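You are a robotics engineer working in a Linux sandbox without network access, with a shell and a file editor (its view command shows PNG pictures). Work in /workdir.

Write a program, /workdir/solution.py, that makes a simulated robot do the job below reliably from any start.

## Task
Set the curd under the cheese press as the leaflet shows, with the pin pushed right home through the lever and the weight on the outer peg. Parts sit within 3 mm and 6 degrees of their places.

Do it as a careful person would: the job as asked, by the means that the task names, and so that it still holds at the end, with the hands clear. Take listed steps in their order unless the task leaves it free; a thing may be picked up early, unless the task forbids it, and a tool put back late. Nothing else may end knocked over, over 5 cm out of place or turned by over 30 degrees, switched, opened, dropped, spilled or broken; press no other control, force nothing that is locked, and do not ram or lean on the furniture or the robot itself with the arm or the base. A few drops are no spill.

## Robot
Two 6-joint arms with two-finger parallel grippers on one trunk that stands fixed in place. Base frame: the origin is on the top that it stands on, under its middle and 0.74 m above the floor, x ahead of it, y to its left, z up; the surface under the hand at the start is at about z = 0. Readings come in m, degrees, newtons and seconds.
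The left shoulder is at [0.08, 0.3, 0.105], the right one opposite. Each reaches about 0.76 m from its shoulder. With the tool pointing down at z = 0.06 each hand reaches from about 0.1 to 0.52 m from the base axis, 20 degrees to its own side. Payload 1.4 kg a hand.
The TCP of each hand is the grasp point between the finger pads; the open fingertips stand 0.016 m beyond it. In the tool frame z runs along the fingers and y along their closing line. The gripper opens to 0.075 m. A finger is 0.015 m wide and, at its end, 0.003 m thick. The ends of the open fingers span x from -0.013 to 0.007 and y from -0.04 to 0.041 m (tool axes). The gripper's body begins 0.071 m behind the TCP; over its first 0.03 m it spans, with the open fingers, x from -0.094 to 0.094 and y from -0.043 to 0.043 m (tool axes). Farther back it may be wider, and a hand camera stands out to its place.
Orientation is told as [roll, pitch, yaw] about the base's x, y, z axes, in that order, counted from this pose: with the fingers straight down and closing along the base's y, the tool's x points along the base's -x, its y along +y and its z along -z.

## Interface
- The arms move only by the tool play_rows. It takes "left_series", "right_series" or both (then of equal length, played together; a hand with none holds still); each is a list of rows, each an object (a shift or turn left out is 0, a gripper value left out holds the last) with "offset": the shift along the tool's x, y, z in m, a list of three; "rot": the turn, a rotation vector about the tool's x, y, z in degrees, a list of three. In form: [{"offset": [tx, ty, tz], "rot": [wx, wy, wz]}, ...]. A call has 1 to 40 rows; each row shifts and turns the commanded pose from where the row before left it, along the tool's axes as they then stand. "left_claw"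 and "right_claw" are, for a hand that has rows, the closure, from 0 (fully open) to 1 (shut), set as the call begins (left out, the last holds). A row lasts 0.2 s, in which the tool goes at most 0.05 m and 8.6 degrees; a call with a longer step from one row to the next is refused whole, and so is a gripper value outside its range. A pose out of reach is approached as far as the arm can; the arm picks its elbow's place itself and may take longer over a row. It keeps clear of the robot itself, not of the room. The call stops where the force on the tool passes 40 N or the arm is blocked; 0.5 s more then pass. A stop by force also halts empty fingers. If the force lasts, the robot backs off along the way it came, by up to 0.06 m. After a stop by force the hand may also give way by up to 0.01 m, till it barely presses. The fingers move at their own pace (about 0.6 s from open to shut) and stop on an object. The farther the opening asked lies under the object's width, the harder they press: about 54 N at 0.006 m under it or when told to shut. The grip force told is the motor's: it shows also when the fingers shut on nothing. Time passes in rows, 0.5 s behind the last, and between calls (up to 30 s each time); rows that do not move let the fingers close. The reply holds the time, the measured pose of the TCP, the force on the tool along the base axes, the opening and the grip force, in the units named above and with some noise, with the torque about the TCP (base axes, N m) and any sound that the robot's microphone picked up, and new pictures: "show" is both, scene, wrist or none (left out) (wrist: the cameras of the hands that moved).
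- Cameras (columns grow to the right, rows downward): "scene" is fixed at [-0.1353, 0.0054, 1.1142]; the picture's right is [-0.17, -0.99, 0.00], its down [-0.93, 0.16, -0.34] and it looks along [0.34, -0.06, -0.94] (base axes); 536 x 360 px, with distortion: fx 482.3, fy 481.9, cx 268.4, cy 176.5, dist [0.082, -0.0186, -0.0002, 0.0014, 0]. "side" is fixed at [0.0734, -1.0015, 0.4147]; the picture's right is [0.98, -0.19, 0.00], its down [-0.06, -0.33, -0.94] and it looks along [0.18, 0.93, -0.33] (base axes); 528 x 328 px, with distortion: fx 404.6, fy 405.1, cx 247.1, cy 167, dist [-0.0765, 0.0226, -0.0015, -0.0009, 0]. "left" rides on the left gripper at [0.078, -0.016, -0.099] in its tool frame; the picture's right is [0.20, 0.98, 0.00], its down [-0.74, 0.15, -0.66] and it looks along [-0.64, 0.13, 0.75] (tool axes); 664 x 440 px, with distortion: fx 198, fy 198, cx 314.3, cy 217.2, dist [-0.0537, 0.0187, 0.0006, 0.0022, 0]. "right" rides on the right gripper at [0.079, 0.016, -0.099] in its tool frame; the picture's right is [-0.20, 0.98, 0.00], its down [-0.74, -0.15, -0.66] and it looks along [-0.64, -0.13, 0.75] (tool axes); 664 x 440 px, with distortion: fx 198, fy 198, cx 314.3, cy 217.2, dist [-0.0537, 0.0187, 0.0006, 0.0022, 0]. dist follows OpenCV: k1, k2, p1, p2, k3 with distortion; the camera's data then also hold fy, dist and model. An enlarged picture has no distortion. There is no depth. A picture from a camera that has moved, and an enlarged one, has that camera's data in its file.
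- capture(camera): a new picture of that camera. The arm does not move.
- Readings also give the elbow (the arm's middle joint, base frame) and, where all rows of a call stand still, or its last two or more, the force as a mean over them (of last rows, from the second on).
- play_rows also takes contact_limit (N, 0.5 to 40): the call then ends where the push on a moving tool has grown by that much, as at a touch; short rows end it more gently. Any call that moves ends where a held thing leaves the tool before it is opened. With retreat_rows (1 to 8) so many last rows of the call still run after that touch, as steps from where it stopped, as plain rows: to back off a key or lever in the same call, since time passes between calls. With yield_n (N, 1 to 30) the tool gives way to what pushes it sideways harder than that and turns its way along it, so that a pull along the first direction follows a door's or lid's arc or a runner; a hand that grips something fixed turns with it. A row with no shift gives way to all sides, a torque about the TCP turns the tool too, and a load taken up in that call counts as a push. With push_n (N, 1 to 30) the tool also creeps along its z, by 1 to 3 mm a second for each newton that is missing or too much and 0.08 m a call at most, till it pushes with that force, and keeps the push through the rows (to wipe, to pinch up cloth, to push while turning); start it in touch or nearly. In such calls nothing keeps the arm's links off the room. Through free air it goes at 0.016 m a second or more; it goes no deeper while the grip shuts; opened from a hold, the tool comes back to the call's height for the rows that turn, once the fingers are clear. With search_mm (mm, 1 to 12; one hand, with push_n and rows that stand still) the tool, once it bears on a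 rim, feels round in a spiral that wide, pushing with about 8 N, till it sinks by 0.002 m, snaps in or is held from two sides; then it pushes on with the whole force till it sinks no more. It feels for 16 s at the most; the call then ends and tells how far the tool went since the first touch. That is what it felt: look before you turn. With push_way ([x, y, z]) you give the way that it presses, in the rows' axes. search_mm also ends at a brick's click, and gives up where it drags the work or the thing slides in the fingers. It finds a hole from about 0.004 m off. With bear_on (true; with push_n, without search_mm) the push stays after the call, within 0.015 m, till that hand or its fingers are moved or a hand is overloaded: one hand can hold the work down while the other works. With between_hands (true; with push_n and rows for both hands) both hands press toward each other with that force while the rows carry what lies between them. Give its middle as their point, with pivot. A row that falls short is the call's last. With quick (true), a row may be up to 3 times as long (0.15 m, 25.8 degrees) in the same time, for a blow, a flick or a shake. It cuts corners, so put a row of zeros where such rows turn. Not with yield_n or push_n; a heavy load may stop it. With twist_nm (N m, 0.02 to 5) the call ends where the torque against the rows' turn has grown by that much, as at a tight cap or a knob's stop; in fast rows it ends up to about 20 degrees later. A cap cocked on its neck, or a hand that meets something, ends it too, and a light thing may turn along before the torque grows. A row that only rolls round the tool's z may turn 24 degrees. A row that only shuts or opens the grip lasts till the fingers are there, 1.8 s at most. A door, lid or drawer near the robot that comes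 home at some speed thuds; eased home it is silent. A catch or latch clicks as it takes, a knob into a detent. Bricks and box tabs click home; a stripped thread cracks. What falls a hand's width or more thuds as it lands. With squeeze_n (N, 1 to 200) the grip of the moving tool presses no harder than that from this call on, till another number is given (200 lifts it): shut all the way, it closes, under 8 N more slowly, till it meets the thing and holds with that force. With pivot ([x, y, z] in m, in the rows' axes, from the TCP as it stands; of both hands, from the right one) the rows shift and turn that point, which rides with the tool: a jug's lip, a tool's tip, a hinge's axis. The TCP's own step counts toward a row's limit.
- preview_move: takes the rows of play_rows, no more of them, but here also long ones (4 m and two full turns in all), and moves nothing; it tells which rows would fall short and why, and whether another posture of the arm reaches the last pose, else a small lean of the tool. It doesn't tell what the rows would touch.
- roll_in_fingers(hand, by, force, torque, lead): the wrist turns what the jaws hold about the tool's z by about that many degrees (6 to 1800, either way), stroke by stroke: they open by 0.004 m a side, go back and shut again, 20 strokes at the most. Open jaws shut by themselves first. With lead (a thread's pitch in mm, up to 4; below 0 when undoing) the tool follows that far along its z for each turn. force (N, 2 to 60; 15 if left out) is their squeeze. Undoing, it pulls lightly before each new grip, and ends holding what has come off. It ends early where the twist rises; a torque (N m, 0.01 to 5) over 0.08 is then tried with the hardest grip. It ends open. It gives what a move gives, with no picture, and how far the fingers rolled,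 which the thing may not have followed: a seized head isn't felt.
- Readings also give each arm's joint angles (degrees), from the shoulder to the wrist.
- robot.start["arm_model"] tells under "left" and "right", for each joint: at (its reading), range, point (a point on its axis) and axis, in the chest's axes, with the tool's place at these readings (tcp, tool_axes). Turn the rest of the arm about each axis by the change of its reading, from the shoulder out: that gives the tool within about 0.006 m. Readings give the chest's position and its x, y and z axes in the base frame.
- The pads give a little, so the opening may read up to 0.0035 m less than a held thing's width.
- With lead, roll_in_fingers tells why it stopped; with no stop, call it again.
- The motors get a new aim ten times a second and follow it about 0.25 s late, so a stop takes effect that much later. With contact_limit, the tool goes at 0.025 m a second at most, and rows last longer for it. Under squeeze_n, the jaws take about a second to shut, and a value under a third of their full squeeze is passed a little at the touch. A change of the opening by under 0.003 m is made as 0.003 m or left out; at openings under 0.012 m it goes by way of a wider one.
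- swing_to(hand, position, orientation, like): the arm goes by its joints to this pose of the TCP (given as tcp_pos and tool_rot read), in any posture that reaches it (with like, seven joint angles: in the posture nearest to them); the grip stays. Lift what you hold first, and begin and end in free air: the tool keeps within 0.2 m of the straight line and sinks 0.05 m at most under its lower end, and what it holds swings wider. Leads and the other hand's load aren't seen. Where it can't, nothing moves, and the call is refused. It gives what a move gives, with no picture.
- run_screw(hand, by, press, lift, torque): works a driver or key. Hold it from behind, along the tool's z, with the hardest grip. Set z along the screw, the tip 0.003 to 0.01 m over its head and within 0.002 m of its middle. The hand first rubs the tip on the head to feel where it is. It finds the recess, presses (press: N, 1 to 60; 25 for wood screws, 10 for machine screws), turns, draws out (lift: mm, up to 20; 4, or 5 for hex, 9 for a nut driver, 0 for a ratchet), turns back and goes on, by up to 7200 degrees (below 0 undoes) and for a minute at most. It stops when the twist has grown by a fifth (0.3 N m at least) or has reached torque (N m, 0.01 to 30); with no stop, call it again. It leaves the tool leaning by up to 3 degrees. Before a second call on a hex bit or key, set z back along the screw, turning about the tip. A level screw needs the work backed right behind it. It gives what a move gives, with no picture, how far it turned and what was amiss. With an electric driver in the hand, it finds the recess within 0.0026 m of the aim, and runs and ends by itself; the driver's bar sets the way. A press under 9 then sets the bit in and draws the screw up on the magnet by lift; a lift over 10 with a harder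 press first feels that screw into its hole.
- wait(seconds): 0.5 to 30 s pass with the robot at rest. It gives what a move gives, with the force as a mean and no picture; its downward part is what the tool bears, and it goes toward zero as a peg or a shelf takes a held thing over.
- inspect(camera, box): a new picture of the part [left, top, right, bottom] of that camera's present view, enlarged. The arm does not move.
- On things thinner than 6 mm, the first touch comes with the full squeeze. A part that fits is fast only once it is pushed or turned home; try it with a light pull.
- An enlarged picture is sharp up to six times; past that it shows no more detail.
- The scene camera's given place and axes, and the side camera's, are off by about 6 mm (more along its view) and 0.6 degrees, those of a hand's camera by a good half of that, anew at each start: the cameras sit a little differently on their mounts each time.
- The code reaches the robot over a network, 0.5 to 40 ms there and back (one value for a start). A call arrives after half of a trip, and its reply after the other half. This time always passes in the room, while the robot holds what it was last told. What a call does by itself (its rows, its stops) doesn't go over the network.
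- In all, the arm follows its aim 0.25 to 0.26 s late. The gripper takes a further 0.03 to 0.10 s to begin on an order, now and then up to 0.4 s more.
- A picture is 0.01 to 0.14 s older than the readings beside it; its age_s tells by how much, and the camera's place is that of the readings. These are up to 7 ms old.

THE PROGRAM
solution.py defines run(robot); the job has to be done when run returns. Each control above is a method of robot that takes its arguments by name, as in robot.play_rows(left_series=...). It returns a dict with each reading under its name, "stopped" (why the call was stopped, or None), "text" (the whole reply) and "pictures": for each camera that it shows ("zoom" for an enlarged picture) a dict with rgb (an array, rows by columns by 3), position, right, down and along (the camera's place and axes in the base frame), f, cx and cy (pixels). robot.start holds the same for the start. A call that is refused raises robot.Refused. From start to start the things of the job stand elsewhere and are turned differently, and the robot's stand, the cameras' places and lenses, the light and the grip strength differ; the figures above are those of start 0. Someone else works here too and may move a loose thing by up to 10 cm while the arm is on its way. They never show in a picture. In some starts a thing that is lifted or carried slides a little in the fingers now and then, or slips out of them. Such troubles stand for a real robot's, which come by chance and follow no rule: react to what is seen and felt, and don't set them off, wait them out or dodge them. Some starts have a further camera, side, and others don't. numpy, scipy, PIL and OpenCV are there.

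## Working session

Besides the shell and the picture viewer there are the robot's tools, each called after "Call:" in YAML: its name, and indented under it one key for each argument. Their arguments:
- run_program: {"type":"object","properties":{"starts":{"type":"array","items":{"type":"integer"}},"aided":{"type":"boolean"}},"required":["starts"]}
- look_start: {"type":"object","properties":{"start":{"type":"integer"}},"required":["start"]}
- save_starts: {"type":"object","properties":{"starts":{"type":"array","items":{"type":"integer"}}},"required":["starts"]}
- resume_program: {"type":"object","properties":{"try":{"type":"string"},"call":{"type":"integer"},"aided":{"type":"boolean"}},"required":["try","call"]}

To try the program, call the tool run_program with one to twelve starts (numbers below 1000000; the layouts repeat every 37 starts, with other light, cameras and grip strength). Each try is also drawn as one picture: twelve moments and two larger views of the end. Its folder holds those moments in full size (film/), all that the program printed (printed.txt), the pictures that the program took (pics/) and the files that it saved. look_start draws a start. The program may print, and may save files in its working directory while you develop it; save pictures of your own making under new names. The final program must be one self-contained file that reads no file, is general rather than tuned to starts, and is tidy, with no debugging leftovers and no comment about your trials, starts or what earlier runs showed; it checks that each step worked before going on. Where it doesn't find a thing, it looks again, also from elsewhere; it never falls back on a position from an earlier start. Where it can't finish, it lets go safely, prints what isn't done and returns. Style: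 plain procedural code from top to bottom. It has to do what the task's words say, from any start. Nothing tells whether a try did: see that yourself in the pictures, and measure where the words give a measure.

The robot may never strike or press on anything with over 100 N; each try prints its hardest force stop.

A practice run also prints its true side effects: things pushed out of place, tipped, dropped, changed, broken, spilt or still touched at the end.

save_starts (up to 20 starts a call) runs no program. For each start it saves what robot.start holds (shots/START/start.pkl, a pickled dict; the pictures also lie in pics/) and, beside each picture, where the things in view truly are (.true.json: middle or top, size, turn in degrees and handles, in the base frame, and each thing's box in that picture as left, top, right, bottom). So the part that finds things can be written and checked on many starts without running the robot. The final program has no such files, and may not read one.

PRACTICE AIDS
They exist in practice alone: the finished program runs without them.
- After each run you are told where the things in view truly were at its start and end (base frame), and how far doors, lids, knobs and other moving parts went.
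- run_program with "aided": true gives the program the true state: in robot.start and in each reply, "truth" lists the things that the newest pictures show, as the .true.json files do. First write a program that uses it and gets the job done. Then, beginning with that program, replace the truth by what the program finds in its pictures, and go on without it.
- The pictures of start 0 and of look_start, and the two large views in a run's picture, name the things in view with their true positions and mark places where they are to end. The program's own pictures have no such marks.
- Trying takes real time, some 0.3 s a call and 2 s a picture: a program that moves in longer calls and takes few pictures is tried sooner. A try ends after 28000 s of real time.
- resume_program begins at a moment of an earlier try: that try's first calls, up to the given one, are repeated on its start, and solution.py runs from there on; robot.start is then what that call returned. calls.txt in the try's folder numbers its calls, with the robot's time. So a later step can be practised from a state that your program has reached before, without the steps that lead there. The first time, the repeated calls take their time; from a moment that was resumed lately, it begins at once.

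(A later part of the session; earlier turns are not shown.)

View /workdir/pics/a.png

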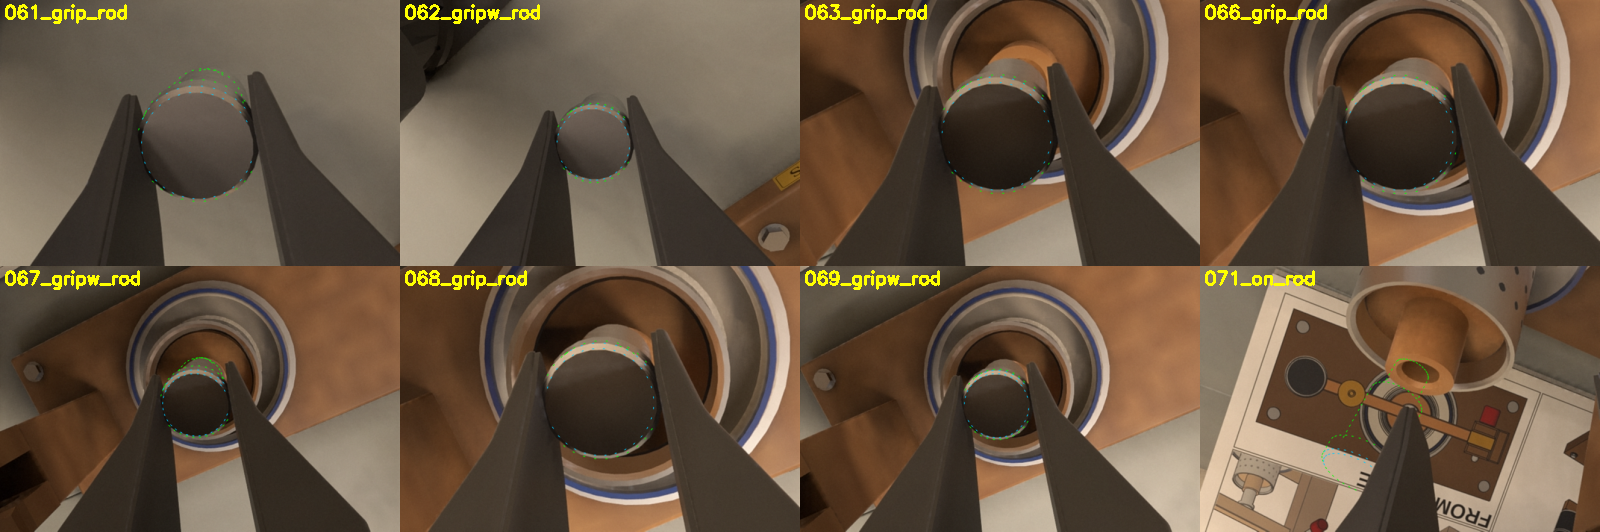

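```bash
cd /workdir; cat src/h_hand.py
```

```text
# ---------------------------------------------------------------- the hands' cameras

CLEAR_RAY = unit(np.array([0, -0.4, 1]))


def ready_arms(cell):
    return [arm for arm in cell["arms"].values() if arm["calibrated"]]


def hand_view(cell, arm, points):
    """A picture from a hand's camera, enlarged so that it just shows the points."""
    lens, at = cell["robot"].start["pictures"][arm["hand"]], tool_pose(arm) @ camera_mount(arm)
    local = carry(inverse(at), points)
    flat = (local[:, :2] / np.maximum(local[:, 2:], 0.02)).clip(-1.8, 1.8)
    matrix = np.array([[lens["f"], 0, lens["cx"]], [0, lens["f"], lens["cy"]], [0, 0, 1]])
    size = np.array(lens["rgb"].shape[1::-1])
    pixel = cv2.projectPoints(np.pad(flat, ((0, 0), (0, 1)), constant_values=1), 0 * X, 0 * X, matrix, np.array(lens["dist"]))[0]
    pixel = pixel[:, 0].clip(0, size)
    half = size / 2 * np.clip(((np.ptp(pixel, axis=0) + 16) / size).max(), 1 / 6, 1)
    middle = ((pixel.min(0) + pixel.max(0)) / 2).clip(half, size - half)
    box = np.r_[middle - half, middle + half].round().astype(int).tolist()
    picture = cell["robot"].inspect(camera=arm["hand"], box=box)["pictures"]["zoom"]
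    hiders = TRUNK + list(COLUMNS.values()) + placed(gripper_solids(max(arm["gap"], 0)), tool_pose(arm))
    view = make_view(picture, at, hiders)
    if not arm["calibrated"]:
        arm["tones"].append(table_colour(view, thing_solids(cell)))
    return toned(view, np.median(arm["tones"], axis=0))


def surroundings(name, frame, margin):
    """Points that take in a thing with a margin round it."""
    return (carry(frame, BODIES[name]["skin"])[:, None] + margin * np.vstack([np.eye(3), -np.eye(3)])).reshape(-1, 3)


def visible_others(cell, arm, name):
    held = placed(BODIES[arm["held"]]["solids"], tool_pose(arm) @ arm["grip"]) if arm["held"] not in (None, name) else []
    return thing_solids(cell, [name]) + held


def camera_spread(view, frame, along, about):
    """Covariance of a thing's apparent pose, from that of the camera."""
    return spread_at(frame, view["at"], spread(along, about))


def sight_press(cell, arm, view, roughly):
    """Where the press appears to be in a hand's view, what the view tells of that, and the share of its edges found."""
    shape, press, others = BODIES["press"], cell["things"]["press"], visible_others(cell, arm, "press")
    if not roughly:
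        prior = press, camera_spread(view, press, 1.2 * MM, 0.3 * DEG)
        return fit_pose(shape, press, view, others, prior, (4, 2.5, 1.5, 1, 1))
    turns = np.pad(grid(span(8, 0.7), span(8, 0.7), span(7.5, 1.5)) * DEG, ((0, 0), (3, 0)))
    frames = view["at"] @ twist(turns) @ inverse(view["at"]) @ press
    frame = frames[scan(view, shape, press, frames, [], 3 * MM).argmax()]
    prior = frame, camera_spread(view, frame, 15 * MM, 3 * DEG)
    return fit_pose(shape, frame, view, [], prior, (10, 7, 5, 3, 2, 1.5, 1, 1))


def fit_errors(arm, press):
    """The arm's errors that best explain all its sightings of the press."""
    q, seen, weights = [np.array(column) for column in zip(*arm["sightings"])]

    def misfits(scaled):
        trial = dict(arm, errors=USUAL_ERRORS + scaled * ERROR_SPREAD, load=0)
        gaps = gap_between(press, true_frames(trial, q)[-1] @ camera_mount(trial) @ seen)
        return np.r_[(weights @ gaps[..., None]).ravel(), scaled]

    best = least_squares(misfits, (arm["errors"] - USUAL_ERRORS) / ERROR_SPREAD, loss="soft_l1", f_scale=2, max_nfev=15)
    arm["errors"] = USUAL_ERRORS + best.x * ERROR_SPREAD
    say("  misfit", np.round(np.linalg.norm(best.fun[:-24].reshape(-1, 6), axis=1), 1))  #dbg


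def lookouts(cell, arm, point, near, far):
    """Free postures in which the hand's camera has the point in clear view; where these are few, also poorer ones."""
    toward = np.arctan2(*(point - SHOULDER[arm["hand"]])[1::-1])
    q = cell["dice"].uniform([-55, -25, 35, 105, -45, -85], [55, 70, 145, 180, 45, 85], (30000, 6)) * DEG + (toward, 0, 0, 0, 0, 0)
    q[:, 3] -= q[:, 1] + q[:, 2]
    q = q[joint_room(arm, q) > 8 * DEG]
    cameras = true_frames(arm, q)[-1] @ camera_mount(arm)
    local = carry(inverse(cameras), [point])[:, 0]
    distance = np.linalg.norm(local, axis=1)
    aimed, steep = unit(local) @ CLEAR_RAY, (cameras[:, 2, 3] - point[2]) / distance
    for slack in (0, 0.04, 0.08, 0.12):
        options = q[(aimed > 0.95 - slack) & (distance > near) & (distance < far + slack) & (steep > 0.5 - 2 * slack)][:300]
        options = options[clearance(arm, options, obstacles(cell, arm)) > (0.03 if arm["calibrated"] else 0.055)]
        if len(options) > 5:
            break
    return options


def viewpoints(cell, arm, name, frame):
    """Two postures, unlike each other, from which the hand's camera sees a part well."""
    middle, near = middle_of(name, frame), 0.12 + 0.6 * BODIES[name]["size"]
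    options = lookouts(cell, arm, middle, near, near + 0.12)[:60]
    eyes = (true_frames(arm, options)[-1] @ camera_mount(arm))[:, :3, 3]
    shown = np.array([in_sight(eye, carry(frame, BODIES[name]["skin"]), thing_solids(cell, [name])).mean() for eye in eyes])
    end_on = (unit(eyes - middle) @ frame[:3, :3]) ** 2
    aspect = end_on[:, 2] * (1 - end_on[:, 2]) if name == "weight" else 1 - end_on @ ((0.9, 0, 0.4) if name == "lever" else (0, 0, 0.7))
    worth = shown * aspect / (1 + 0.5 * joint_distance(options, arm["q"]))
    for _ in range(min(2, len(options))):
        best = worth.argmax()
        yield options[best]
        worth *= np.where(np.linalg.norm(eyes - eyes[best], axis=1) < 0.08, 0.3, 1)


def calibrate(cell, arm):
    """Look at the press from postures as unlike each other as can be, and fit the arm's errors to what is seen."""
    press = cell["things"]["press"]
    middle = press[:3, 3] + 0.05 * Z
    options = lookouts(cell, arm, middle, 0.2, max(0.36, 0.75 * np.linalg.norm(middle - SHOULDER[arm["hand"]])))
    visited = [np.r_[np.median(options[:, 0]), READY[1:]]]
    for _ in range(14):
        unlike = np.linalg.norm((options[:, None] - visited) * (1.3, 1, 1, 1.3, 1.3, 0.8), axis=2).min(1)
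        goal = options[unlike.argmin() if len(visited) == 1 else unlike.argmax()]
        visited.append(goal)
        travel(cell, arm, goal)
        view = hand_view(cell, arm, surroundings("press", press, 0.04 if len(arm["sightings"]) < 3 else 0.015))
        frame, told, share = sight_press(cell, arm, view, True)
        say("calibrate", arm["hand"], np.degrees(arm["q"]).round(), np.round(gap_between(press, frame) * UNITS, 1), round(share, 2))  #dbg
        snap("cal", view, {"press": frame}, q=arm["q"])  #dbg
        if share > 0.5:
            doubt = np.linalg.inv(told + np.eye(6)) + camera_spread(view, frame, 0.3 * MM, 0.08 * DEG)
            arm["sightings"].append((arm["q"], inverse(view["at"]) @ frame, np.linalg.inv(np.linalg.cholesky(doubt))))
            fit_errors(arm, press)
        if len(arm["sightings"]) == 9:
            break
    if len(arm["sightings"]) < 4:
        raise Trouble(f"the {arm['hand']} hand's camera does not make out the press")
    arm["calibrated"] = True
    say("errors", np.round(arm["errors"] * np.r_[[1 / DEG] * 12, UNITS, UNITS], 2))  #dbg


def within_reach(places):
    return places[np.min([np.linalg.norm(places - SHOULDER[hand][:2], axis=1) for hand in HANDS], axis=0) < 0.66]


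def search_near(cell, arm, name, point, radius):
    """Search the hand's view for a part round about a point. Gives the best find's merit and pose."""
    others, places = visible_others(cell, arm, name), within_reach(work_places(cell, PLACE_STEP))
    view = hand_view(cell, arm, point + grid([-radius, 0, radius], [-radius, 0, radius], [0, 0.04]))
    worth, frame = search_any_way(view, name, places[np.linalg.norm(places - point[:2], axis=1) < 1.15 * radius], others)
    say("search near", name, round(worth, 2))  #dbg
    snap("wide_" + name, view, {name: frame})  #dbg
    if 0.3 < worth < BEYOND_DOUBT:  # an enlarged view tells a true find from a chance likeness
        view = hand_view(cell, arm, surroundings(name, frame, 0.025))
        nearby = np.linalg.norm(places - middle_of(name, frame)[:2], axis=1) < 0.01 + BODIES[name]["size"]
        starts = frame, search_any_way(view, name, places[nearby], others)[1]
        worth, frame, _ = max((refit(view, name, start, others) for start in starts if start is not None), key=lambda fit: fit[0])
        say("closer", name, round(worth, 2), np.round(middle_of(name, frame) * 1000))  #dbg
        snap("closer_" + name, view, {name: frame})  #dbg
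    return worth, frame


# What tells the ends of a part apart, as circles round its axis and the way they face: the weight's label, the mould's holes.
MARKS = {"weight": ([(radius, 0, 45) for radius in (9, 11, 13, 15)], Z),
         "mould": ([(30.1, 0, height) for height in (11.2, 22.6, 34, 45.4, 56.8)], X)}


def marks_shown(view, name, frame, others):
    """How much more than a plain surface the picture varies where a part's marks should show."""
    spins, eye = frame @ turn(2, np.arange(360) * DEG), view["at"][:3, 3]
    points, normals = carry(spins, np.array(MARKS[name][0]) * MM), spins[:, None, :3, :3] @ MARKS[name][1]
    pixel, facing = pixels(view, points), (unit(eye - points) * normals).sum(-1)
    fine, coarse = [uniform_filter1d(sample(view["tone"], pixel)[..., 0], size, axis=0, mode="wrap") for size in (3, 21)]
    free = in_sight(eye, (points + MM * normals).reshape(-1, 3), others + view["hiders"], -2 * MM).reshape(facing.shape)
    return (free * in_picture(view, pixel) * np.clip(5 * (facing - 0.35), 0, 1) * (abs(fine - coarse) - 0.024)).mean()


def check_ends(cell, arm, name, view):
    """Make sure that a part whose outline is the same at both ends is not taken for the wrong way round."""
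    frame, middle, others = cell["things"][name], BODIES[name]["middle"], visible_others(cell, arm, name)
    other_way = frame @ shift(middle) @ DOWN @ shift(-middle)
    say("ends", name, round(marks_shown(view, name, frame, others), 4), round(marks_shown(view, name, other_way, others), 4))  #dbg
    if marks_shown(view, name, other_way, others) > marks_shown(view, name, frame, others) + 0.004:
        cell["things"][name] = tidy_pose(name, other_way)
        raise Trouble(f"the {name} lies the other way round")


def note_empty(cell, name):
    """Remember that a part is not where it was thought to be."""
    cell["empty"].setdefault(name, []).append((cell["things"][name] @ BODIES[name]["solids"][0]["at"])[:3, 3])


def forget(cell, name):
    cell["lost at"] = middle_of(name, cell["things"].pop(name)) * (1, 1, 0)


def look_again(cell, arm, name):
    """Update a loose part's pose with the hand's camera, looking round about if it has been moved. Tells if it was still there."""
    frame, enough = cell["things"][name], credible(cell, name)
    middle = middle_of(name, frame)
    view = hand_view(cell, arm, surroundings(name, frame, 0.02))
    worth, found, _ = refit(view, name, frame, visible_others(cell, arm, name))
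    say("look", name, round(worth, 2), np.round(gap_between(frame, found) * UNITS, 1), np.round(carry(found, [BODIES[name]["middle"]])[0] * 1000, 1))  #dbg
    snap("look_" + name, view, {name: found})  #dbg
    rival, elsewhere = 0, None
    if worth < BEYOND_DOUBT:
        rival, elsewhere = search_near(cell, arm, name, middle * (1, 1, 0), 0.1 + BODIES[name]["size"])
    close_by = rival > enough and np.linalg.norm(middle_of(name, elsewhere) - middle) < 0.03
    if worth < enough and not close_by:
        note_empty(cell, name)
        if rival < credible(cell, name):
            forget(cell, name)
            raise Trouble(f"the {name} is not where it was")
    there = worth >= enough and (rival < worth + 0.05 or (rival < SURE and not close_by))
    cell["things"][name], cell["sure"] = tidy_pose(name, found if there else elsewhere), worth > SURE
    if there and cell["sure"] and name in MARKS:
        check_ends(cell, arm, name, view)
    return there


def look_around(cell, name):
    """Search for a part with the hands' cameras, beginning where the scene camera does not see the table."""
    places = np.pad(within_reach(work_places(cell, 0.02)), ((0, 0), (0, 1)), constant_values=0.015)
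    hiders = robot_solids(cell) + thing_solids(cell)
    view = make_view(cell["robot"].start["pictures"]["scene"], cell["scene"], [])
    wanted = np.where(in_sight(cell["scene"][:3, 3], places, hiders) & in_picture(view, pixels(view, places)), 1.0, 5.0)
    wanted *= np.min([distance_to(solid, places) for solid in hiders], axis=0) > 0
    wanted *= 1 + 20 * np.exp(-(np.linalg.norm(places - cell["lost at"], axis=1) / 0.15) ** 2)
    near = np.linalg.norm(places[::3, None] - places, axis=2) < 0.15
    found = 0, None
    for _ in range(20):
        best = (near @ wanted).argmax()
        point = places[3 * best] * (1, 1, 0)
        arm = min(ready_arms(cell), key=lambda arm: abs(np.linalg.norm(point - SHOULDER[arm["hand"]]) - 0.33))
        make_way(cell, arm)
        options = lookouts(cell, arm, point, 0.22, 0.38)
        wanted[near[best]] *= 0.3
        if len(options):
            travel(cell, arm, options[0])
            found = max(found, search_near(cell, arm, name, point, 0.17), key=lambda find: find[0])
            if found[0] > credible(cell, name):
                break
            wanted[near[best] & in_sight((tool_pose(arm) @ camera_mount(arm))[:3, 3], places, thing_solids(cell) + TRUNK)] *= 0.1
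    if found[0] < credible(cell, name):  # with nothing better in sight, doubtful finds get another chance
        cell["empty"][name] = []
    if found[0] < FOUND:
        raise Trouble(f"the {name} is nowhere to be seen")
    cell["things"][name] = tidy_pose(name, found[1])


def fit_held(view, shape, start, pads, others, doubt):
    """Fit a held part, which can slide and swing about the pads. Gives how well it fits, and its pose."""
    frame, _, share = fit_pose(shape, start, view, others, (start, spread_at(start, pads, doubt)), (3, 2, 1.5, 1, 0.7, 0.5))
    colours, shown = colour_match(view, shape, frame, others)
    return share * min(1, 0.5 + colours) * min(1, 0.4 + 1.5 * shown), frame


def measure_grip(cell, arm):
    """Find how the held part sits in the fingers, where it may have slid or swung. Tells if it was made out."""
    name, tool = arm["held"], tool_pose(arm)
    if not holding(arm):
        raise Trouble(f"the {name} is no longer held as it should be")
    if by_corners(name, arm["width"]) and arm["gap"] < 22.3 * MM:  # it has rolled flat between the pads
        arm.update(grip=arm["grip"] @ turn(0, -np.arctan(arm["grip"][1, 1] / arm["grip"][1, 2])), width=22 * MM)
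    shape, guess, others = BODIES[name], tool @ arm["grip"], thing_solids(cell)
    if name == "curd":
        shape = squeezed_curd(arm["grip"][1, :3], (arm["gap"] + 0.8 * MM) / arm["width"])
    pads, loose = tool @ PADS, by_peg(name, arm["width"])
    about = np.array([3 if arm["width"] < 10 * MM else 1, 4, 3 if loose else 1])
    doubt = spread(np.array([3, 1.5, 3]) * MM, about * DEG, tool[:3, :3])
    view = hand_view(cell, arm, surroundings(name, guess, 0.01))
    if loose:
        guess = fit_pose(shape, guess, view, others, (guess, spread_at(guess, pads, doubt)), (12, 8, 6, 4))[0]
    worth, frame = fit_held(view, shape, guess, pads, others, doubt)
    snap("grip_" + name, view, dict(cell["things"], **{name: frame}), tool=tool, gap=arm["gap"], guess=guess, width=arm["width"], name=name)  #dbg
    first = worth  #dbg
    for slide, swings, lead in ((0.01, [0], 0.05), (0.03, span(80, 20), 0.15)):
        if worth > 0.75:
            break
        if slide > 0.01:
            view = hand_view(cell, arm, surroundings(name, guess, slide))
            worth = fit_held(view, shape, frame, pads, others, doubt / 25)[0]
        slips = grid(span(slide, 0.002), [0], span(slide, 0.002), [0], span(11 * DEG, 1.5 * MM / shape["size"]), [0])
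        rivals = []
        for swing in swings:
            seed = pads @ turn(1, swing * DEG) @ inverse(pads) @ guess
            frames = pads @ twist(slips) @ inverse(pads) @ seed
            scores = scan(view, shape, seed, frames, others, 1.2 * MM) - np.linalg.norm(slips * (3, 0, 3, 0, 0.2, 0), axis=1)
            rivals.append(fit_held(view, shape, frames[scores.argmax()], pads, others, doubt))
        rival = max(rivals, key=lambda fit: fit[0])
        if rival[0] > worth + lead:
            worth, frame = rival
        snap("gripw_" + name, view, dict(cell["things"], **{name: rival[1]}), tool=tool, gap=arm["gap"], guess=guess, width=arm["width"], name=name) if slide > 0.01 else 0  #dbg
    say("grip", name, round(first, 2), round(worth, 2), np.round(untwist(inverse(pads) @ frame @ inverse(guess) @ pads) * UNITS, 1), arm["gap"])  #dbg
    if worth > 0.35:
        arm["grip"] = inverse(tool) @ frame
    return worth > 0.35


def press_offset(cell, arm):
    """How the press appears displaced to this arm as it now stands, and the covariance of that."""
    press = cell["things"]["press"]
    view = hand_view(cell, arm, surroundings("press", press, 0.005))
    seen, told, _ = sight_press(cell, arm, view, False)
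    say("press", round(_, 2), np.round(gap_between(press, seen) * UNITS, 1))  #dbg
    snap("press", view, {"press": seen}, q=arm["q"])  #dbg
    doubt = np.linalg.inv(told + np.linalg.inv(camera_spread(view, press, 1.2 * MM, 0.3 * DEG)))
    return seen @ inverse(press), doubt + camera_spread(view, press, 0.2 * MM, 0.05 * DEG)


def view_on_press(cell, arm, name, offset):
    """A close view of a thing on the press, its expected pose in that view, and what may hide it."""
    frame = offset @ cell["things"][name]
    view = hand_view(cell, arm, surroundings(name, frame, 0.012))
    others = placed(thing_solids(cell, [name]), offset) + visible_others(dict(cell, things={}), arm, name)
    return view, frame, others


def sight_host(cell, arm, name, offset, doubt):
    """Where a thing that is to take the next part appears to this arm, given how the press appears to it."""
    if name == "press":
        return offset @ cell["things"][name]
    view, frame, others = view_on_press(cell, arm, name, offset)
    along, about = ((0.6, 0.6, 0.5), (0.4, 0.25, 1.5)) if name == "lever" else ((0.7, 0.7, 0.3), 0.3)
    doubt = spread_at(frame, cell["things"]["press"], doubt) + spread(np.array(along) * MM, np.array(about) * DEG, frame[:3, :3])
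    shape, reaches = BODIES[name], (3, 2, 1.5, 1, 0.7)
    found, _, share = fit_pose(shape, frame, view, others, (frame, doubt), (6, 5, 4) * (name == "lever") + reaches)
    if name == "lever":  # it may have swung in the fork
        frames = frame @ twist(np.pad(grid(span(2, 0.25), span(4, 0.25)) * DEG, ((0, 0), (4, 0))))
        start = frames[scan(view, shape, frame, frames, others, 1.5 * MM).argmax()]
        rival, _, rival_share = fit_pose(shape, start, view, others, (start, doubt), reaches)
        say("  swung", round(share, 2), round(rival_share, 2), np.round(gap_between(frame, rival) * UNITS, 1))  #dbg
        if rival_share > share + 0.1:
            found, share = rival, rival_share
    say("host", name, round(share, 2), np.round(gap_between(frame, found) * UNITS, 1))  #dbg
    snap("host_" + name, view, {name: found})  #dbg
    if share < 0.3 and colour_match(view, shape, found, others)[1] > 0.2:
        cell["upset"] = True
        raise Trouble(f"the {name} is no longer in its place")
    # The play in the stack's joints is used to keep it over the middle of the press.
    inward = ((offset @ cell["things"]["press"])[:3, 3] - found[:3, 3]) * (1, 1, 0) * (name != "lever")
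    return shift(unit(inward) * min(np.linalg.norm(inward), 0.7 * MM)) @ found


def fit_in_mould(view, seat, others):
    """Fit the curd within the little play that the mould leaves it. Gives its pose and the share of its edges found."""
    shape, frames = BODIES["curd"], shift(grid(span(2 * MM, MM), span(2 * MM, MM), [0])) @ seat
    starts = frames[np.argsort(-scan(view, shape, seat, frames, others, 0.5 * MM))[:3]]
    fits = [fit_pose(shape, start, view, others, (start, spread(MM, DEG)), (2, 1.5, 1, 0.7)) for start in starts]
    return max(fits, key=lambda fit: fit[2])[::2]


def sight_placed(cell, arm, name):
    """Update the pose of a part that should be in its seat, or forget it if it does not show there."""
    offset, _ = press_offset(cell, arm)
    cell["things"][name] = seat_of(cell, name)
    view, frame, others = view_on_press(cell, arm, name, offset)
    if name == "curd":
        found, share = fit_in_mould(view, frame, others)
        shows = share > 0.5
    else:
        _, found, share = refit(view, name, frame, others)
        shows = share > 0.5 and colour_match(view, BODIES[name], found, others)[0] > 0.25
    say("placed", name, shows, np.round(share, 2), np.round(untwist(inverse(frame) @ found) * UNITS, 1))  #dbg
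    snap("on_" + name, view, dict(cell["things"], **{name: found}), name=name, guess=frame)  #dbg
    cell["things"][name] = inverse(offset) @ found
    if not shows:
        del cell["things"][name]
```

```bash
cd /workdir; cat src/i_plan.py; cat src/y_debug.py
```

```text
# ---------------------------------------------------------------- the parts, and how to hold them

def hold(merit, width, point, depth, ways=np.eye(4)):
    """Grips (tool poses in a part's frame) that close on a point of it, so far up the fingers, with any lean. In mm."""
    pad = np.array([1.25 - depth / 2, 0, 16 - depth]) * MM
    grips = (shift(np.array(point) * MM) @ ways).reshape(-1, 1, 4, 4) @ turn(1, np.arange(0, 360, 10) * DEG) @ shift(-pad)
    return [(grip, width * MM, merit) for grip in grips.reshape(-1, 4, 4)]


def part(host, seat, entry, squeeze, mass, *holds):
    """A part goes into its seat on the host over the last stretch (entry, in mm) of its way there."""
    return dict(host=host, seat=seat, entry=entry * MM, squeeze=squeeze, mass=mass, holds=[np.array(c) for c in zip(*sum(holds, []))])


BY_ENDS = turn(0, 90 * DEG)
EITHER_WAY = turn(2, np.radians([0, 180]))
PARTS = {
    "dish": part("press", shift(20 * MM * Z), 6, 30, 0.1, hold(0, 3.5, (0, 48.7, 15), 7), hold(0, 3.5, (0, -48.7, 15), 7)),
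    "mould": part("dish", shift(3.7 * MM * Z), 19, 25, 0.1, hold(0, 60, (0, 0, 52), 12), hold(-0.15, 60, (0, 0, 59), 7),
                  hold(-1, 3.5, (0, 28.5, 61), 8), hold(-1, 3.5, (0, -28.5, 61), 8)),
    "curd": part("mould", np.eye(4), 70, 4, 0.1, hold(0, 50.4, (0, 0, 41), 6), hold(-2, 48, (0, 0, 24), 4, BY_ENDS)),
    "follower": part("mould", shift(48 * MM * Z), 22, 30, 0.03, hold(0, 24, (0, 0, 29), 7), hold(-0.1, 24, (0, 0, 31), 4),
                     hold(-1.5, 52, (0, 0, 7), 4)),
    "rod": part("follower", shift(22 * MM * Z), 14, 30, 0.08, hold(0, 24, (0, 0, 41), 8), hold(-0.1, 24, (0, 0, 41), 5),
                hold(-0.7, 18, (0, 0, 24), 5), hold(-2, 44, (0, 0, 22), 5, BY_ENDS)),
    "lever": part("press", shift(HINGE), 30, 50, 0.1,
                  *[hold(worth, 14, (x, 0, 0), 7, EITHER_WAY) for x, worth in ((60, -0.45), (80, -0.2), (100, 0), (120, -0.8))],
                  *[hold(-0.5, 22, (x, 0, 0), 3.5, BY_ENDS @ EITHER_WAY) for x in (45, 65, 120, 132)],
                  *[hold(-2.5, 25.5, (x, 0, 0), depth, turn(0, slant * DEG) @ EITHER_WAY)
                    for x in (65, 120) for slant, depth in ((56, 4.5), (68, 7), (112, 7), (124, 4.5))],
                  *[hold(worth, 8, (x, 0, z), depth, turn(2, 90 * DEG) @ EITHER_WAY)
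                    for x, z, depth, worth in ((160, 23, 5, -0.7), (160, 25, 4, -1.4), (210, 23, 5, -2.2), (210, 25, 4, -3))]),
    "pin": part("press", shift(HINGE - 20.7 * MM * Y) @ turn(0, -np.pi / 2), 47, 60, 0.03, hold(0, 20, (0, 0, -12), 7),
                hold(-0.1, 20, (0, 0, -12), 4), hold(-0.7, 8, (0, 0, 12), 4), hold(-2, 67, (0, 0, 13.6), 6, BY_ENDS)),
    "weight": part("lever", shift((PEGS[1], 0, 14 * MM)), 16, 60, 0.5, hold(0, 45, (0, 0, 26), 14), hold(-0.2, 45, (0, 0, 30), 9),
                   hold(-2, 45, (0, 0, 22.5), 12, BY_ENDS)),
}
SPINS = {name: turn(2, np.arange(0, 1 if name == "lever" else 360, 15) * DEG) for name in PARTS}
# Tool poses, in the pin's frame, at which the shut fingertips meet the back of its head.
PUSHES = shift(-20 * MM * Z) @ turn(1, span(60, 15) * DEG) @ shift(np.array([-1, 0, -16]) * MM)
HOVER = 12 * MM
# The lever goes in level or, where the hand cannot rise so high, with this share of its way made by rocking on the rod.
ROCKS = np.array([0, 0.4, 0.75])
ROD_TOP = shift((0.102, 0, -0.011))
# How the weight moves as the lever takes its load.
SAG = np.array([0.5 * MM, 0, -4.5 * MM, 0, 1.5 * DEG, 0])


def opening(width):
    return np.where(width < 10 * MM, 14.5 * MM, np.minimum(OPEN, width + 13 * MM))


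def holding(arm):
    return 0.6 * arm["width"] < arm["gap"] < arm["width"] + 3.5 * MM


def by_peg(name, widths):
    """Which grips are on a peg of the lever. They bear it only while it is upright, and do not guide it well enough to fit it."""
    return (name == "lever") & (np.asarray(widths) < 10 * MM)


def by_corners(name, widths):
    """Which grips are across the corners of the lever's bar. It may roll in them, so they only serve to lay it elsewhere."""
    return (name == "lever") & (np.asarray(widths) > 24 * MM)


def on_side(frame):
    return frame[2, 2] < 0.7


def stood_up(frame, share=1.0):
    """The lever's pose once it is rolled upright over its lower edge, or a share of the way there."""
    roll = np.arctan2(frame[2, 1], frame[2, 2])
    lower_edge = shift(np.array([0, -7 * np.sign(roll), -11]) * MM)
    return frame @ lower_edge @ turn(0, -share * roll) @ inverse(lower_edge)


def swung(angle):
    """The tool turned about its closing line through the pads."""
    return PADS @ turn(1, angle) @ inverse(PADS)


def held_grips(arm, swings=(0,)):
    return inverse(arm["grip"]) @ swung(swings), np.full(len(swings), arm["width"])


def seat_of(cell, name):
    return cell["things"][PARTS[name]["host"]] @ PARTS[name]["seat"]


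def way_out(name, seat):
    """The direction in which a part leaves its seat."""
    return -seat[:3, 2] if name == "pin" else seat[:3, 2]


def backed_out(name, seat, stretch):
    """The poses that a part may have so far out of its seat."""
    if name == "lever":
        return seat @ shift(stretch * np.outer(1 - ROCKS, Z)) @ ROD_TOP @ turn(1, stretch * ROCKS / 0.087) @ inverse(ROD_TOP)
    return shift(stretch * way_out(name, seat)) @ seat @ SPINS[name]


def seat_error(name, seat, frame):
    """How far a part stands out of its seat, how far it is beside it, and its tilt."""
    local = inverse(seat) @ frame
    tilt = np.linalg.norm(untwist(local)[3:]) if name == "lever" else np.arccos(min(local[2, 2], 1))
    return (frame[:3, 3] - seat[:3, 3]) @ way_out(name, seat), np.linalg.norm(local[:2, 3]), tilt


def rate_routes(cell, arm, name, routes, able, gaps):
    """How comfortable it is for the arm to pass through each route of tool poses (grips x spins); -inf if it cannot."""
    scores = np.full(able.shape, -np.inf)
    q = joints_for(arm, routes[able])
    room = joint_room(arm, q).min(-1)
    reached = room > -5 * DEG
    able[able] = reached
    if able.any():
        q, room, tools = q[reached], room[reached], routes[able][:, 0]
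        other = cell["arms"][HANDS[arm["hand"] == "left"]]
        solids = TRUNK + cell["walls"] + arm_solids(dict(other, q=LEANING_BACK[-1])) + thing_solids(cell, [name])
        frames = true_frames(arm, q.reshape(-1, 6))
        pairs = finger_pair(np.repeat(gaps[able.nonzero()[0]], q.shape[1]))
        own = np.minimum(own_clearance(frames, pairs), own_clearance(frames, PALM_BALLS)) + 8 * MM
        rest = np.min([link_clearance(frames, solids), ball_clearance(frames[-1], PALM_BALLS, solids), own], axis=0)
        fingers, rest = [values.reshape(len(q), -1).min(1) for values in (ball_clearance(frames[-1], pairs, solids, 0.01), rest)]
        ease = np.minimum(room / (15 * DEG), 1) + np.minimum(fingers / (5 * MM), 1) + np.minimum(rest / 0.025, 1)
        strain = abs(q[:, 0, 4:] * (0.15, 0.08)).sum(1) + 0.3 * abs(np.arccos(-tools[:, 2, 2].clip(-1, 1)) - 20 * DEG)
        strain += 3 * (np.linalg.norm(tools[:, :3, 3] - SHOULDER[arm["hand"]], axis=1) - 0.42).clip(0)
        for shunned, reach, cost in arm["shunned"]:
            strain += np.where(miss(tools, shunned) < reach, cost, 0)
        tight = (room < 4 * DEG) | (fingers < 0.8 * MM) | (rest < 7 * MM)
        scores[able] = np.where((fingers > -1.5 * MM) & (rest > 2 * MM), ease - strain - 2 * tight + 25 * room.clip(None, 0), -np.inf)
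    return scores


def on_table_ratings(cell, arm, name, frame, grips, widths):
    """Ratings for taking a part from this pose or setting it down there, and the routes from there outward."""
    tools = frame @ SPINS[name] @ grips[:, None]
    routes = np.stack([tools, shift(0.04 * Z) @ tools, tools @ shift(-0.02 * Z), tools @ shift(-0.06 * Z)], 2)
    if name == "lever" and on_side(frame):
        routes[by_peg(name, widths), 0, 1] = stood_up(frame) @ grips[by_peg(name, widths)]
    slant = abs(tools[..., 2, 1])
    return rate_routes(cell, arm, name, routes, (tools[..., 2, 2] < -0.2) & (slant < 0.55), opening(widths)) - 1.5 * slant, routes


def bearing(name, spot, widths):
    """Zero for the grips that can carry a part to a spot, else -inf."""
    return np.where(by_peg(name, widths) & (spot is not None and on_side(spot)), -np.inf, 0)


def held_back(name, grips):
    """How far above its seat the curd is let go, as the fingers do not fit into the mould."""
    if name != "curd":
        return np.zeros(len(grips))
    return PARTS[name]["entry"] + 4 * MM - carry(grips, FINGER_BALLS[:, :3])[..., 2].min(1)


def seat_ratings(cell, arm, name, grips, widths):
    """Ratings for putting a part into its seat, and the routes from there outward."""
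    seat, entry, short = seat_of(cell, name), PARTS[name]["entry"], held_back(name, grips)
    rocks, retreat = (ROCKS, 0.02) if name == "lever" else (np.zeros(1), 0.045)
    lowest = shift(short[:, None, None] * Z) @ backed_out(name, seat, 3 * MM * (name == "pin")) @ grips[:, None]
    hover = backed_out(name, seat, entry + HOVER) @ grips[:, None]
    routes = np.stack([lowest, lowest @ shift(-retreat / 2 * Z), lowest @ shift(-retreat * Z),
                       shift(0.022 * np.outer(1 - rocks, Z)) @ hover, hover], 2)
    able = (lowest[..., 2, 2] < 0.3) & ((short < 0.75 * entry) & ~by_peg(name, widths) & ~by_corners(name, widths))[:, None]
    ratings = rate_routes(cell, arm, name, routes, able, opening(widths)) - 0.8 * rocks
    if name == "pin":  # seen end on, the camera cannot tell how it points
        ratings -= 6 * (abs(unit(carry(grips, [MOUNT[arm["hand"]][:3, 3]]))[..., 2]) - 0.75).clip(0)
    return ratings, routes


def usable_holds(name):
    """The grips in which only the fingers' pads meet the part, with their widths and merits."""
    grips, widths, merits = PARTS[name]["holds"]
    solids, lifted = placed(BODIES[name]["solids"], shift(Z)), shift(Z) @ grips
    free = np.min([ball_clearance(lifted @ shift(-back * Z), balls, solids)
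                   for back in (0, 0.02) for balls in (PALM_BALLS, finger_pair(opening(widths)))], axis=0) > 1.5 * MM
    near_lens = 0.06 - ball_clearance(lifted, PALM_BALLS[-2:] * (1, 1, 1, 0), solids)
    return grips[free], widths[free], (merits - 25 * near_lens)[free]


def best_agreed(cell, arm, ratings, routes):
    """The index of the best-rated route to which the robot agrees, or None. It becomes the arm's aim."""
    ratings = ratings.copy()
    stand_up(cell, arm)
    for _ in range(40):
        best = np.unravel_index(ratings.argmax(), ratings.shape)
        if ratings[best] == -np.inf:
            break
        arm["aim"] = routes[best][0]
        if robot_agrees(cell, arm, routes[best][0]) and robot_agrees(cell, arm, routes[best][-1]):
            say("plan", arm["hand"], round(ratings[best], 2), best[0], np.degrees(joints_for(arm, arm["aim"])).round(), "vetoes", _)  #dbg
            return best
        arm["shunned"].append((arm["aim"], 16 * MM, np.inf))
        ratings[miss(routes[:, :, 0], arm["aim"]) < 16 * MM] = -np.inf
    return None


def plan_take(cell, arm, name, spot, looks):
    """The best route for taking a part in order to put it into its seat, or down at a spot, and the part's width there.

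    With each look at the part, it keeps more to the route that it has.
    """
    grips, widths, merits = usable_holds(name)
    taking, routes = on_table_ratings(cell, arm, name, cell["things"][name], grips, widths)
    putting, _ = seat_ratings(cell, arm, name, grips, widths) if spot is None else on_table_ratings(cell, arm, name, spot, grips, widths)
    ratings = taking + (putting.max(1) + merits + bearing(name, spot, widths))[:, None]
    if looks:
        ratings -= np.minimum(30 * looks * miss(routes[:, :, 0], arm["aim"]), 0.4 + 0.3 * looks) + 0.3 * (widths != arm["width"])[:, None]
    best = best_agreed(cell, arm, ratings, routes)
    if best is None:
        raise Trouble(f"the {name} cannot be taken as planned")
    return routes[best], widths[best[0]]


def free_spots(cell, name, lies, near):
    """Poses on the table in which a part would lie well clear of everything, roughly in order of their distance from a point."""
    places = cell["dice"].uniform((0.1, -0.45, 0), (0.5, 0.45, 0), (900, 3))
    places = places[np.argsort(np.linalg.norm(places - near, axis=1) + cell["dice"].uniform(0, 0.25, len(places)))]
    frames = shift(places) @ np.array(lies)[cell["dice"].integers(len(lies), size=len(places))]
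    skin = carry(frames, BODIES[name]["skin"][::3])
    solids = TRUNK + BASES + cell["walls"] + thing_solids(cell, [name])
    return frames[np.min([distance_to(solid, skin).min(1) for solid in solids], axis=0) > 0.025]


def steady_lies(name):
    return USUAL_LIES[name] if name == "pin" else lying(name, spins=ANY_WAY if name == "lever" else [0])


def side_lies(name, frame):
    """Lies on its side, for a part that is not the right way up."""
    over = turn(0, np.sign(frame[2, 1]) * 85 * DEG) if name == "lever" else turn(1, (83 if name == "rod" else 90) * DEG)
    return lying(name, over, spins=ANY_WAY) if on_side(frame) else []


def choose_move(cell, name, later):
    """The arm that is to take a part, and a spot to set it down at if it is better taken from there to its seat.

    Later is the cell as it will be at the part's turn.
    """
    grips, widths, merits = usable_holds(name)
    arms, frame = ready_arms(cell), cell["things"][name]

    def taking(state, at):
        return np.array([on_table_ratings(state, arm, name, at, grips, widths)[0].max(1) for arm in arms])

    seating = np.array([seat_ratings(later, arm, name, grips, widths)[0].max(1) for arm in arms]) + merits
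    now = taking(cell, frame)
    direct = ((now if later is cell else taking(later, frame)) + seating).max(1)
    best = direct.max() + 1.5 + cell["relays"], arms[(direct - [0.3 * parked(arm) for arm in arms]).argmax()], None
    between = 0.22 * X + np.mean([SHOULDER[arms[ratings.max(1).argmax()]["hand"]] for ratings in (now, seating)], axis=0) * (1, 1, 0)
    righting = seating
    for lies, count, cost in ((steady_lies(name), 90, 0), (side_lies(name, frame), 40, 2)):
        if lies and best[0] < 5 - cost and now.max() > -np.inf:
            onward = righting
            for tried, spot in enumerate(free_spots(later, name, lies, between)[:count]):
                there = taking(later, spot)
                first, second = (now + there + merits + bearing(name, spot, widths)).max(1), (there + onward).max()
                righting = np.maximum(righting, np.minimum(there + merits - 2, second))
                rating = min(first.max() + 0.5, max(second, -5 - 10 * np.linalg.norm(spot[:3, 3] - between))) - cost
                if rating > best[0]:
                    best = rating, arms[first.argmax()], spot
                if best[0] > 5.5 - 0.04 * tried:
                    break
    say("choose", name, direct.round(2), round(best[0], 2), best[1]["hand"], None if best[2] is None else np.round(untwist(best[2]) * UNITS))  #dbg
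    return (None, None) if best[0] == -np.inf else best[1:]


import pickle, time  #dbg
UNITS = np.array([1e3] * 3 + [1 / DEG] * 3)  #dbg
SNAPS = [0]; TRUE = {}  #dbg
np.set_printoptions(suppress=True, linewidth=200)  #dbg
def say(*a):  #dbg
    with open("log.txt", "a") as f: print(*a, file=f)  #dbg
def snap(tag, view, things, **more):  #dbg
    SNAPS[0] += 1  #dbg
    pickle.dump(dict({k: view[k] for k in ("rgb", "f", "centre", "at", "hiders")}, ref=view["log"].mean((0, 1)), tone=view["tone"].mean((0, 1)), things=dict(things), **more), open(f"v{SNAPS[0]:03d}_{tag}.pkl", "wb"))  #dbg
    say(f"[v{SNAPS[0]:03d}_{tag}]")  #dbg
import glob  #dbg
class Counted:  #dbg
    def __init__(s, r, n=0): s.r = r; s.n = n; s.start = r.start; s.Refused = r.Refused  #dbg
    def __getattr__(s, k):  #dbg
        def f(**a):  #dbg
            out = getattr(s.r, k)(**a); s.n += 1  #dbg
            if k == "preview_move": return out  #dbg
            for t in out.get("truth") or []:  #dbg
                if isinstance(t, dict) and TRUE.get(t["name"]) != t["centre"]: TRUE[t["name"]] = t["centre"]; say("TRUE", t["name"], np.round(np.array(t["centre"]) * 1000).astype(int).tolist(), t.get("tilt"))  #dbg
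            t = [l for l in out["text"].split("\n") if not l.startswith(("left_", "right_", "chest", "t:", "left joints", "right joints")) and "cx and cy" not in l]  #dbg
            if t and "changed by as much" not in t[0]: say("TEXT", s.n + 2, k, t)  #dbg
            return out  #dbg
        return f  #dbg
def checkpoint(cell, tag):  #dbg
    n = cell["robot"].n + 2  #dbg
    pickle.dump(dict({k: v for k, v in cell.items() if k not in ("robot", "last seen")}, start=cell["robot"].start, n=n - 2), open(f"cp{n:03d}_{tag}.pkl", "wb")); say("checkpoint", n, tag)  #dbg
def resume(robot):  #dbg
    cell = min((pickle.load(open(f, "rb")) for p in RESUME.split() for f in glob.glob("/workdir/runs/" + p)), key=lambda c: sum(miss(c["arms"][h]["read"], read_tool(robot.start, h)) for h in HANDS if h + "_tcp_pos" in robot.start))  #dbg
    cell["robot"] = Counted(robot, cell.pop("n")); cell["robot"].start = cell.pop("start"); note_readings(cell, robot.start)  #dbg
    cell.setdefault("last seen", {}); return cell  #dbg
```

```bash
cd /workdir; grep -n "farther" runs/061_start229/log.txt | head -2; n=$(grep -n "farther" runs/061_start229/log.txt | head -1 | cut -d: -f1); sed -n "$((n-22)),$((n+25))p" runs/061_start229/log.txt | cut -c1-330; tail -5 runs/061_start229/calls.txt
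```

```text
543:TROUBLE row 1 steps farther than a row can; nothing moved Traceback (most recent call last):
574:Refused: row 1 steps farther than a row can; nothing moved
closer rod 0.28 [ 256. -467.   26.]
[v122_closer_rod]
TROUBLE the rod is not where it was 
press 0.9 [-0.5  0.6  0.1  0.2  0.1  0.1]
[v123_press]
placed rod False 0.31 [-11.7  10.2   7.8   9.4   0.2   0. ]
[v124_on_rod]
press 0.88 [-0.5 -0.1 -0.5  0.1  0.1 -0.1]
[v125_press]
placed rod False 0.38 [-7.  -3.5 13.4  8.3  0.2  0. ]
[v126_on_rod]
press 0.83 [-0.  -0.7 -0.2  0.1  0.1 -0.2]
[v127_press]
placed follower True 0.97 [ 0.5  0.4  0.3 -0.2 -0.1 -0. ]
[v128_on_follower]
seated follower [0.3 0.7 0.2]
===== rod
TEXT 414 play_rows ["right hand out of reach, approached as far as the arm can: row 7 (row 7: the arm can't take that pose from this posture; short by 0.025 m and 4.0 degrees)"]
TEXT 415 play_rows ["right hand out of reach, approached as far as the arm can: row 1 (row 1: the arm can't take that pose from this posture; short by 0.023 m and 4.0 degrees)"]
TEXT 416 play_rows ["right hand out of reach, approached as far as the arm can: row 1 (row 1: the arm can't take that pose from this posture; short by 0.022 m and 4.0 degrees)"]
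TEXT 417 play_rows ["right hand out of reach, approached as far as the arm can: row 1 (row 1: the arm can't take that pose from this posture; short by 0.022 m and 4.0 degrees)"]
TEXT 419 play_rows ['right hand out of reach, approached as far as the arm can: row 8 (row 8: joint 4 at its end (1 is at the shoulder); short by 0.018 m and 3.0 degrees)']
TROUBLE row 1 steps farther than a row can; nothing moved Traceback (most recent call last):
  File "solution.py", line 2359, in run
    next_step(cell)
    ~~~~~~~~~^^^^^^
  File "solution.py", line 2252, in next_step
    survey(cell)
    ~~~~~~^^^^^^
  File "solution.py", line 1323, in survey
    park(cell, arm)
    ~~~~^^^^^^^^^^^
  File "solution.py", line 897, in park
    travel(cell, arm, READY)
    ~~~~~~^^^^^^^^^^^^^^^^^^
  File "solution.py", line 883, in travel
    stand_up(cell, arm)
    ~~~~~~~~^^^^^^^^^^^
  File "solution.py", line 878, in stand_up
    lean_over(cell, arm, LEANING_BACK[::-1])
    ~~~~~~~~~^^^^^^^^^^^^^^^^^^^^^^^^^^^^^^^
  File "solution.py", line 822, in lean_over
    play(cell, arm, link_frames(arm["hand"], postures[nearest:])[-1])
    ~~~~^^^^^^^^^^^^^^^^^^^^^^^^^^^^^^^^^^^^^^^^^^^^^^^^^^^^^^^^^^^^^
  File "solution.py", line 780, in play
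    reply = cell["robot"].play_rows(**{arm["hand"] + "_series": rows[batch]}, **options)
  File "solution.py", line 2383, in f
    out = getattr(s.r, k)(**a); s.n += 1  #dbg
415 832.7 s play_rows
416 833.5 s play_rows
417 834.3 s play_rows
418 836.2 s play_rows
419 839.1 s play_rows
```

```bash
cd /workdir; n=$(grep -n "no free way" runs/061_start231/log.txt | head -1 | cut -d: -f1); sed -n "$((n-32)),$((n+8))p" runs/061_start231/log.txt | cut -c1-250; head -16 runs/061_start231/log.txt | cut -c1-200; ls runs/061_start231 | head -60
```

```text
[v026_grip_dish]
grip dish 0.88 0.88 [-0.1 -0.   0.2  0.  -0.1 -0. ] 0.0042
inside dish [0.9 0.3 0. ]
centre [ 0.2 -0.1 -0. ] [ 1.  -2.6  0.8]
centred [ 0.2 -0.1] [ 1.  -2.6  0.8]
TRUE whey dish [250, 66, 31] 0
press 0.84 [-0.7 -0.4 -0.1 -0.  -0.   0. ]
[v027_press]
placed dish True 0.81 [-0.5  1.  -0.1  0.2 -0.1  0. ]
[v028_on_dish]
seated dish [-0.1  1.1  0.2]
===== mould
choose mould [4.9  4.55] 6.4 left None
checkpoint 96 mould
plan left 4.9 20 [ 26. -15. 140.  69.  16. -51.] vetoes 0
look mould 0.89 [-3.4 -1.2 -0.2 -0.   0.4  0.3] [181.6 279.5  34.4]
[v029_look_mould]
ends mould 0.0 0.0
plan left 4.67 20 [ 26. -16. 141.  70.  16. -51.] vetoes 0
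settle [ 0.09  0.69  0.54 -0.04  0.05  0.21] 2
look mould 0.97 [ 0.3 -0.1  0.2 -0.1  0.4 -0. ] [182.2 279.5  34.5]
[v030_look_mould]
ends mould 0.0 0.0
plan left 4.77 20 [ 26. -16. 140.  70.  16. -51.] vetoes 0
settle [0.12 0.27 0.7  0.06 0.03 0.11] 1
feel [-0.2 -1.  -1.  -0.3  0.  -0.1] [-0.4  1.1  2.7]
TRUE cheese mould [185, 279, 35] 0
closed mould 0.0595 [-0.6 -0.4 -1.3 -0.2  0.  -0.2]
TRUE cheese mould [185, 280, 72] 0
[v031_grip_mould]
grip mould 0.92 0.92 [ 0.2 -0.4 -0.5 -0.4  0.1 -0.1] 0.0595
plan left 2.76 0 [-68.   3. 117.  58. -19.  93.] vetoes 0
TROUBLE the left arm has no free way 
plan left 2.57 62 [ 26.  -5. 131.  58.  20. -83.] vetoes 0
TROUBLE the left arm has no free way 
plan left 2.61 7 [  23.  -19.  142.   55.   20. -102.] vetoes 0
TROUBLE the left arm has no free way 
plan left 2.53 12 [ 17.  -3. 129.  55.  21. -92.] vetoes 0
TROUBLE the left arm has no free way 
plan left 2.54 57 [ 27.   1. 125.  58.  20. -82.] vetoes 0
TROUBLE the left arm has no free way 
TRUE whey dish [396, 170, 11] 0
TRUE cheese mould [184, 279, 35] 0
TRUE cheese curd [104, 79, 24] 0
TRUE wooden follower [30, -167, 18] 0
TRUE push rod [139, -96, 22] 0
TRUE press lever [442, -62, 21] 0
TRUE pivot pin [332, -103, 10] 0
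TRUE iron weight [320, -293, 23] 0
TRUE lever rest [402, -179, 7] 0
TRUE pin rest [300, -175, 14] 0
TRUE rod rest [205, -265, 10] 0
TRUE curd slate [225, 395, 4] 0
TRUE ripening cheese [600, -315, 34] 0
TRUE ripening cheese [600, -390, 34] 0
TRUE ripening slats [600, -390, 7] 0
TRUE ripening cheese [600, -465, 34] 0
calls.txt
cp057_dish.pkl
cp096_mould.pkl
film
film.png
log.txt
pics
printed.txt
solution.py
v001_survey.pkl
v002_cal.pkl
v003_cal.pkl
v004_cal.pkl
v005_cal.pkl
v006_cal.pkl
v007_cal.pkl
v008_cal.pkl
v009_cal.pkl
v010_cal.pkl
v011_cal.pkl
v012_cal.pkl
v013_cal.pkl
v014_cal.pkl
v015_cal.pkl
v016_cal.pkl
v017_cal.pkl
v018_cal.pkl
v019_cal.pkl
v020_look_dish.pkl
v021_look_dish.pkl
v022_grip_dish.pkl
v023_grip_dish.pkl
v024_press.pkl
v025_grip_dish.pkl
v026_grip_dish.pkl
v027_press.pkl
v028_on_dish.pkl
v029_look_mould.pkl
v030_look_mould.pkl
v031_grip_mould.pkl
```

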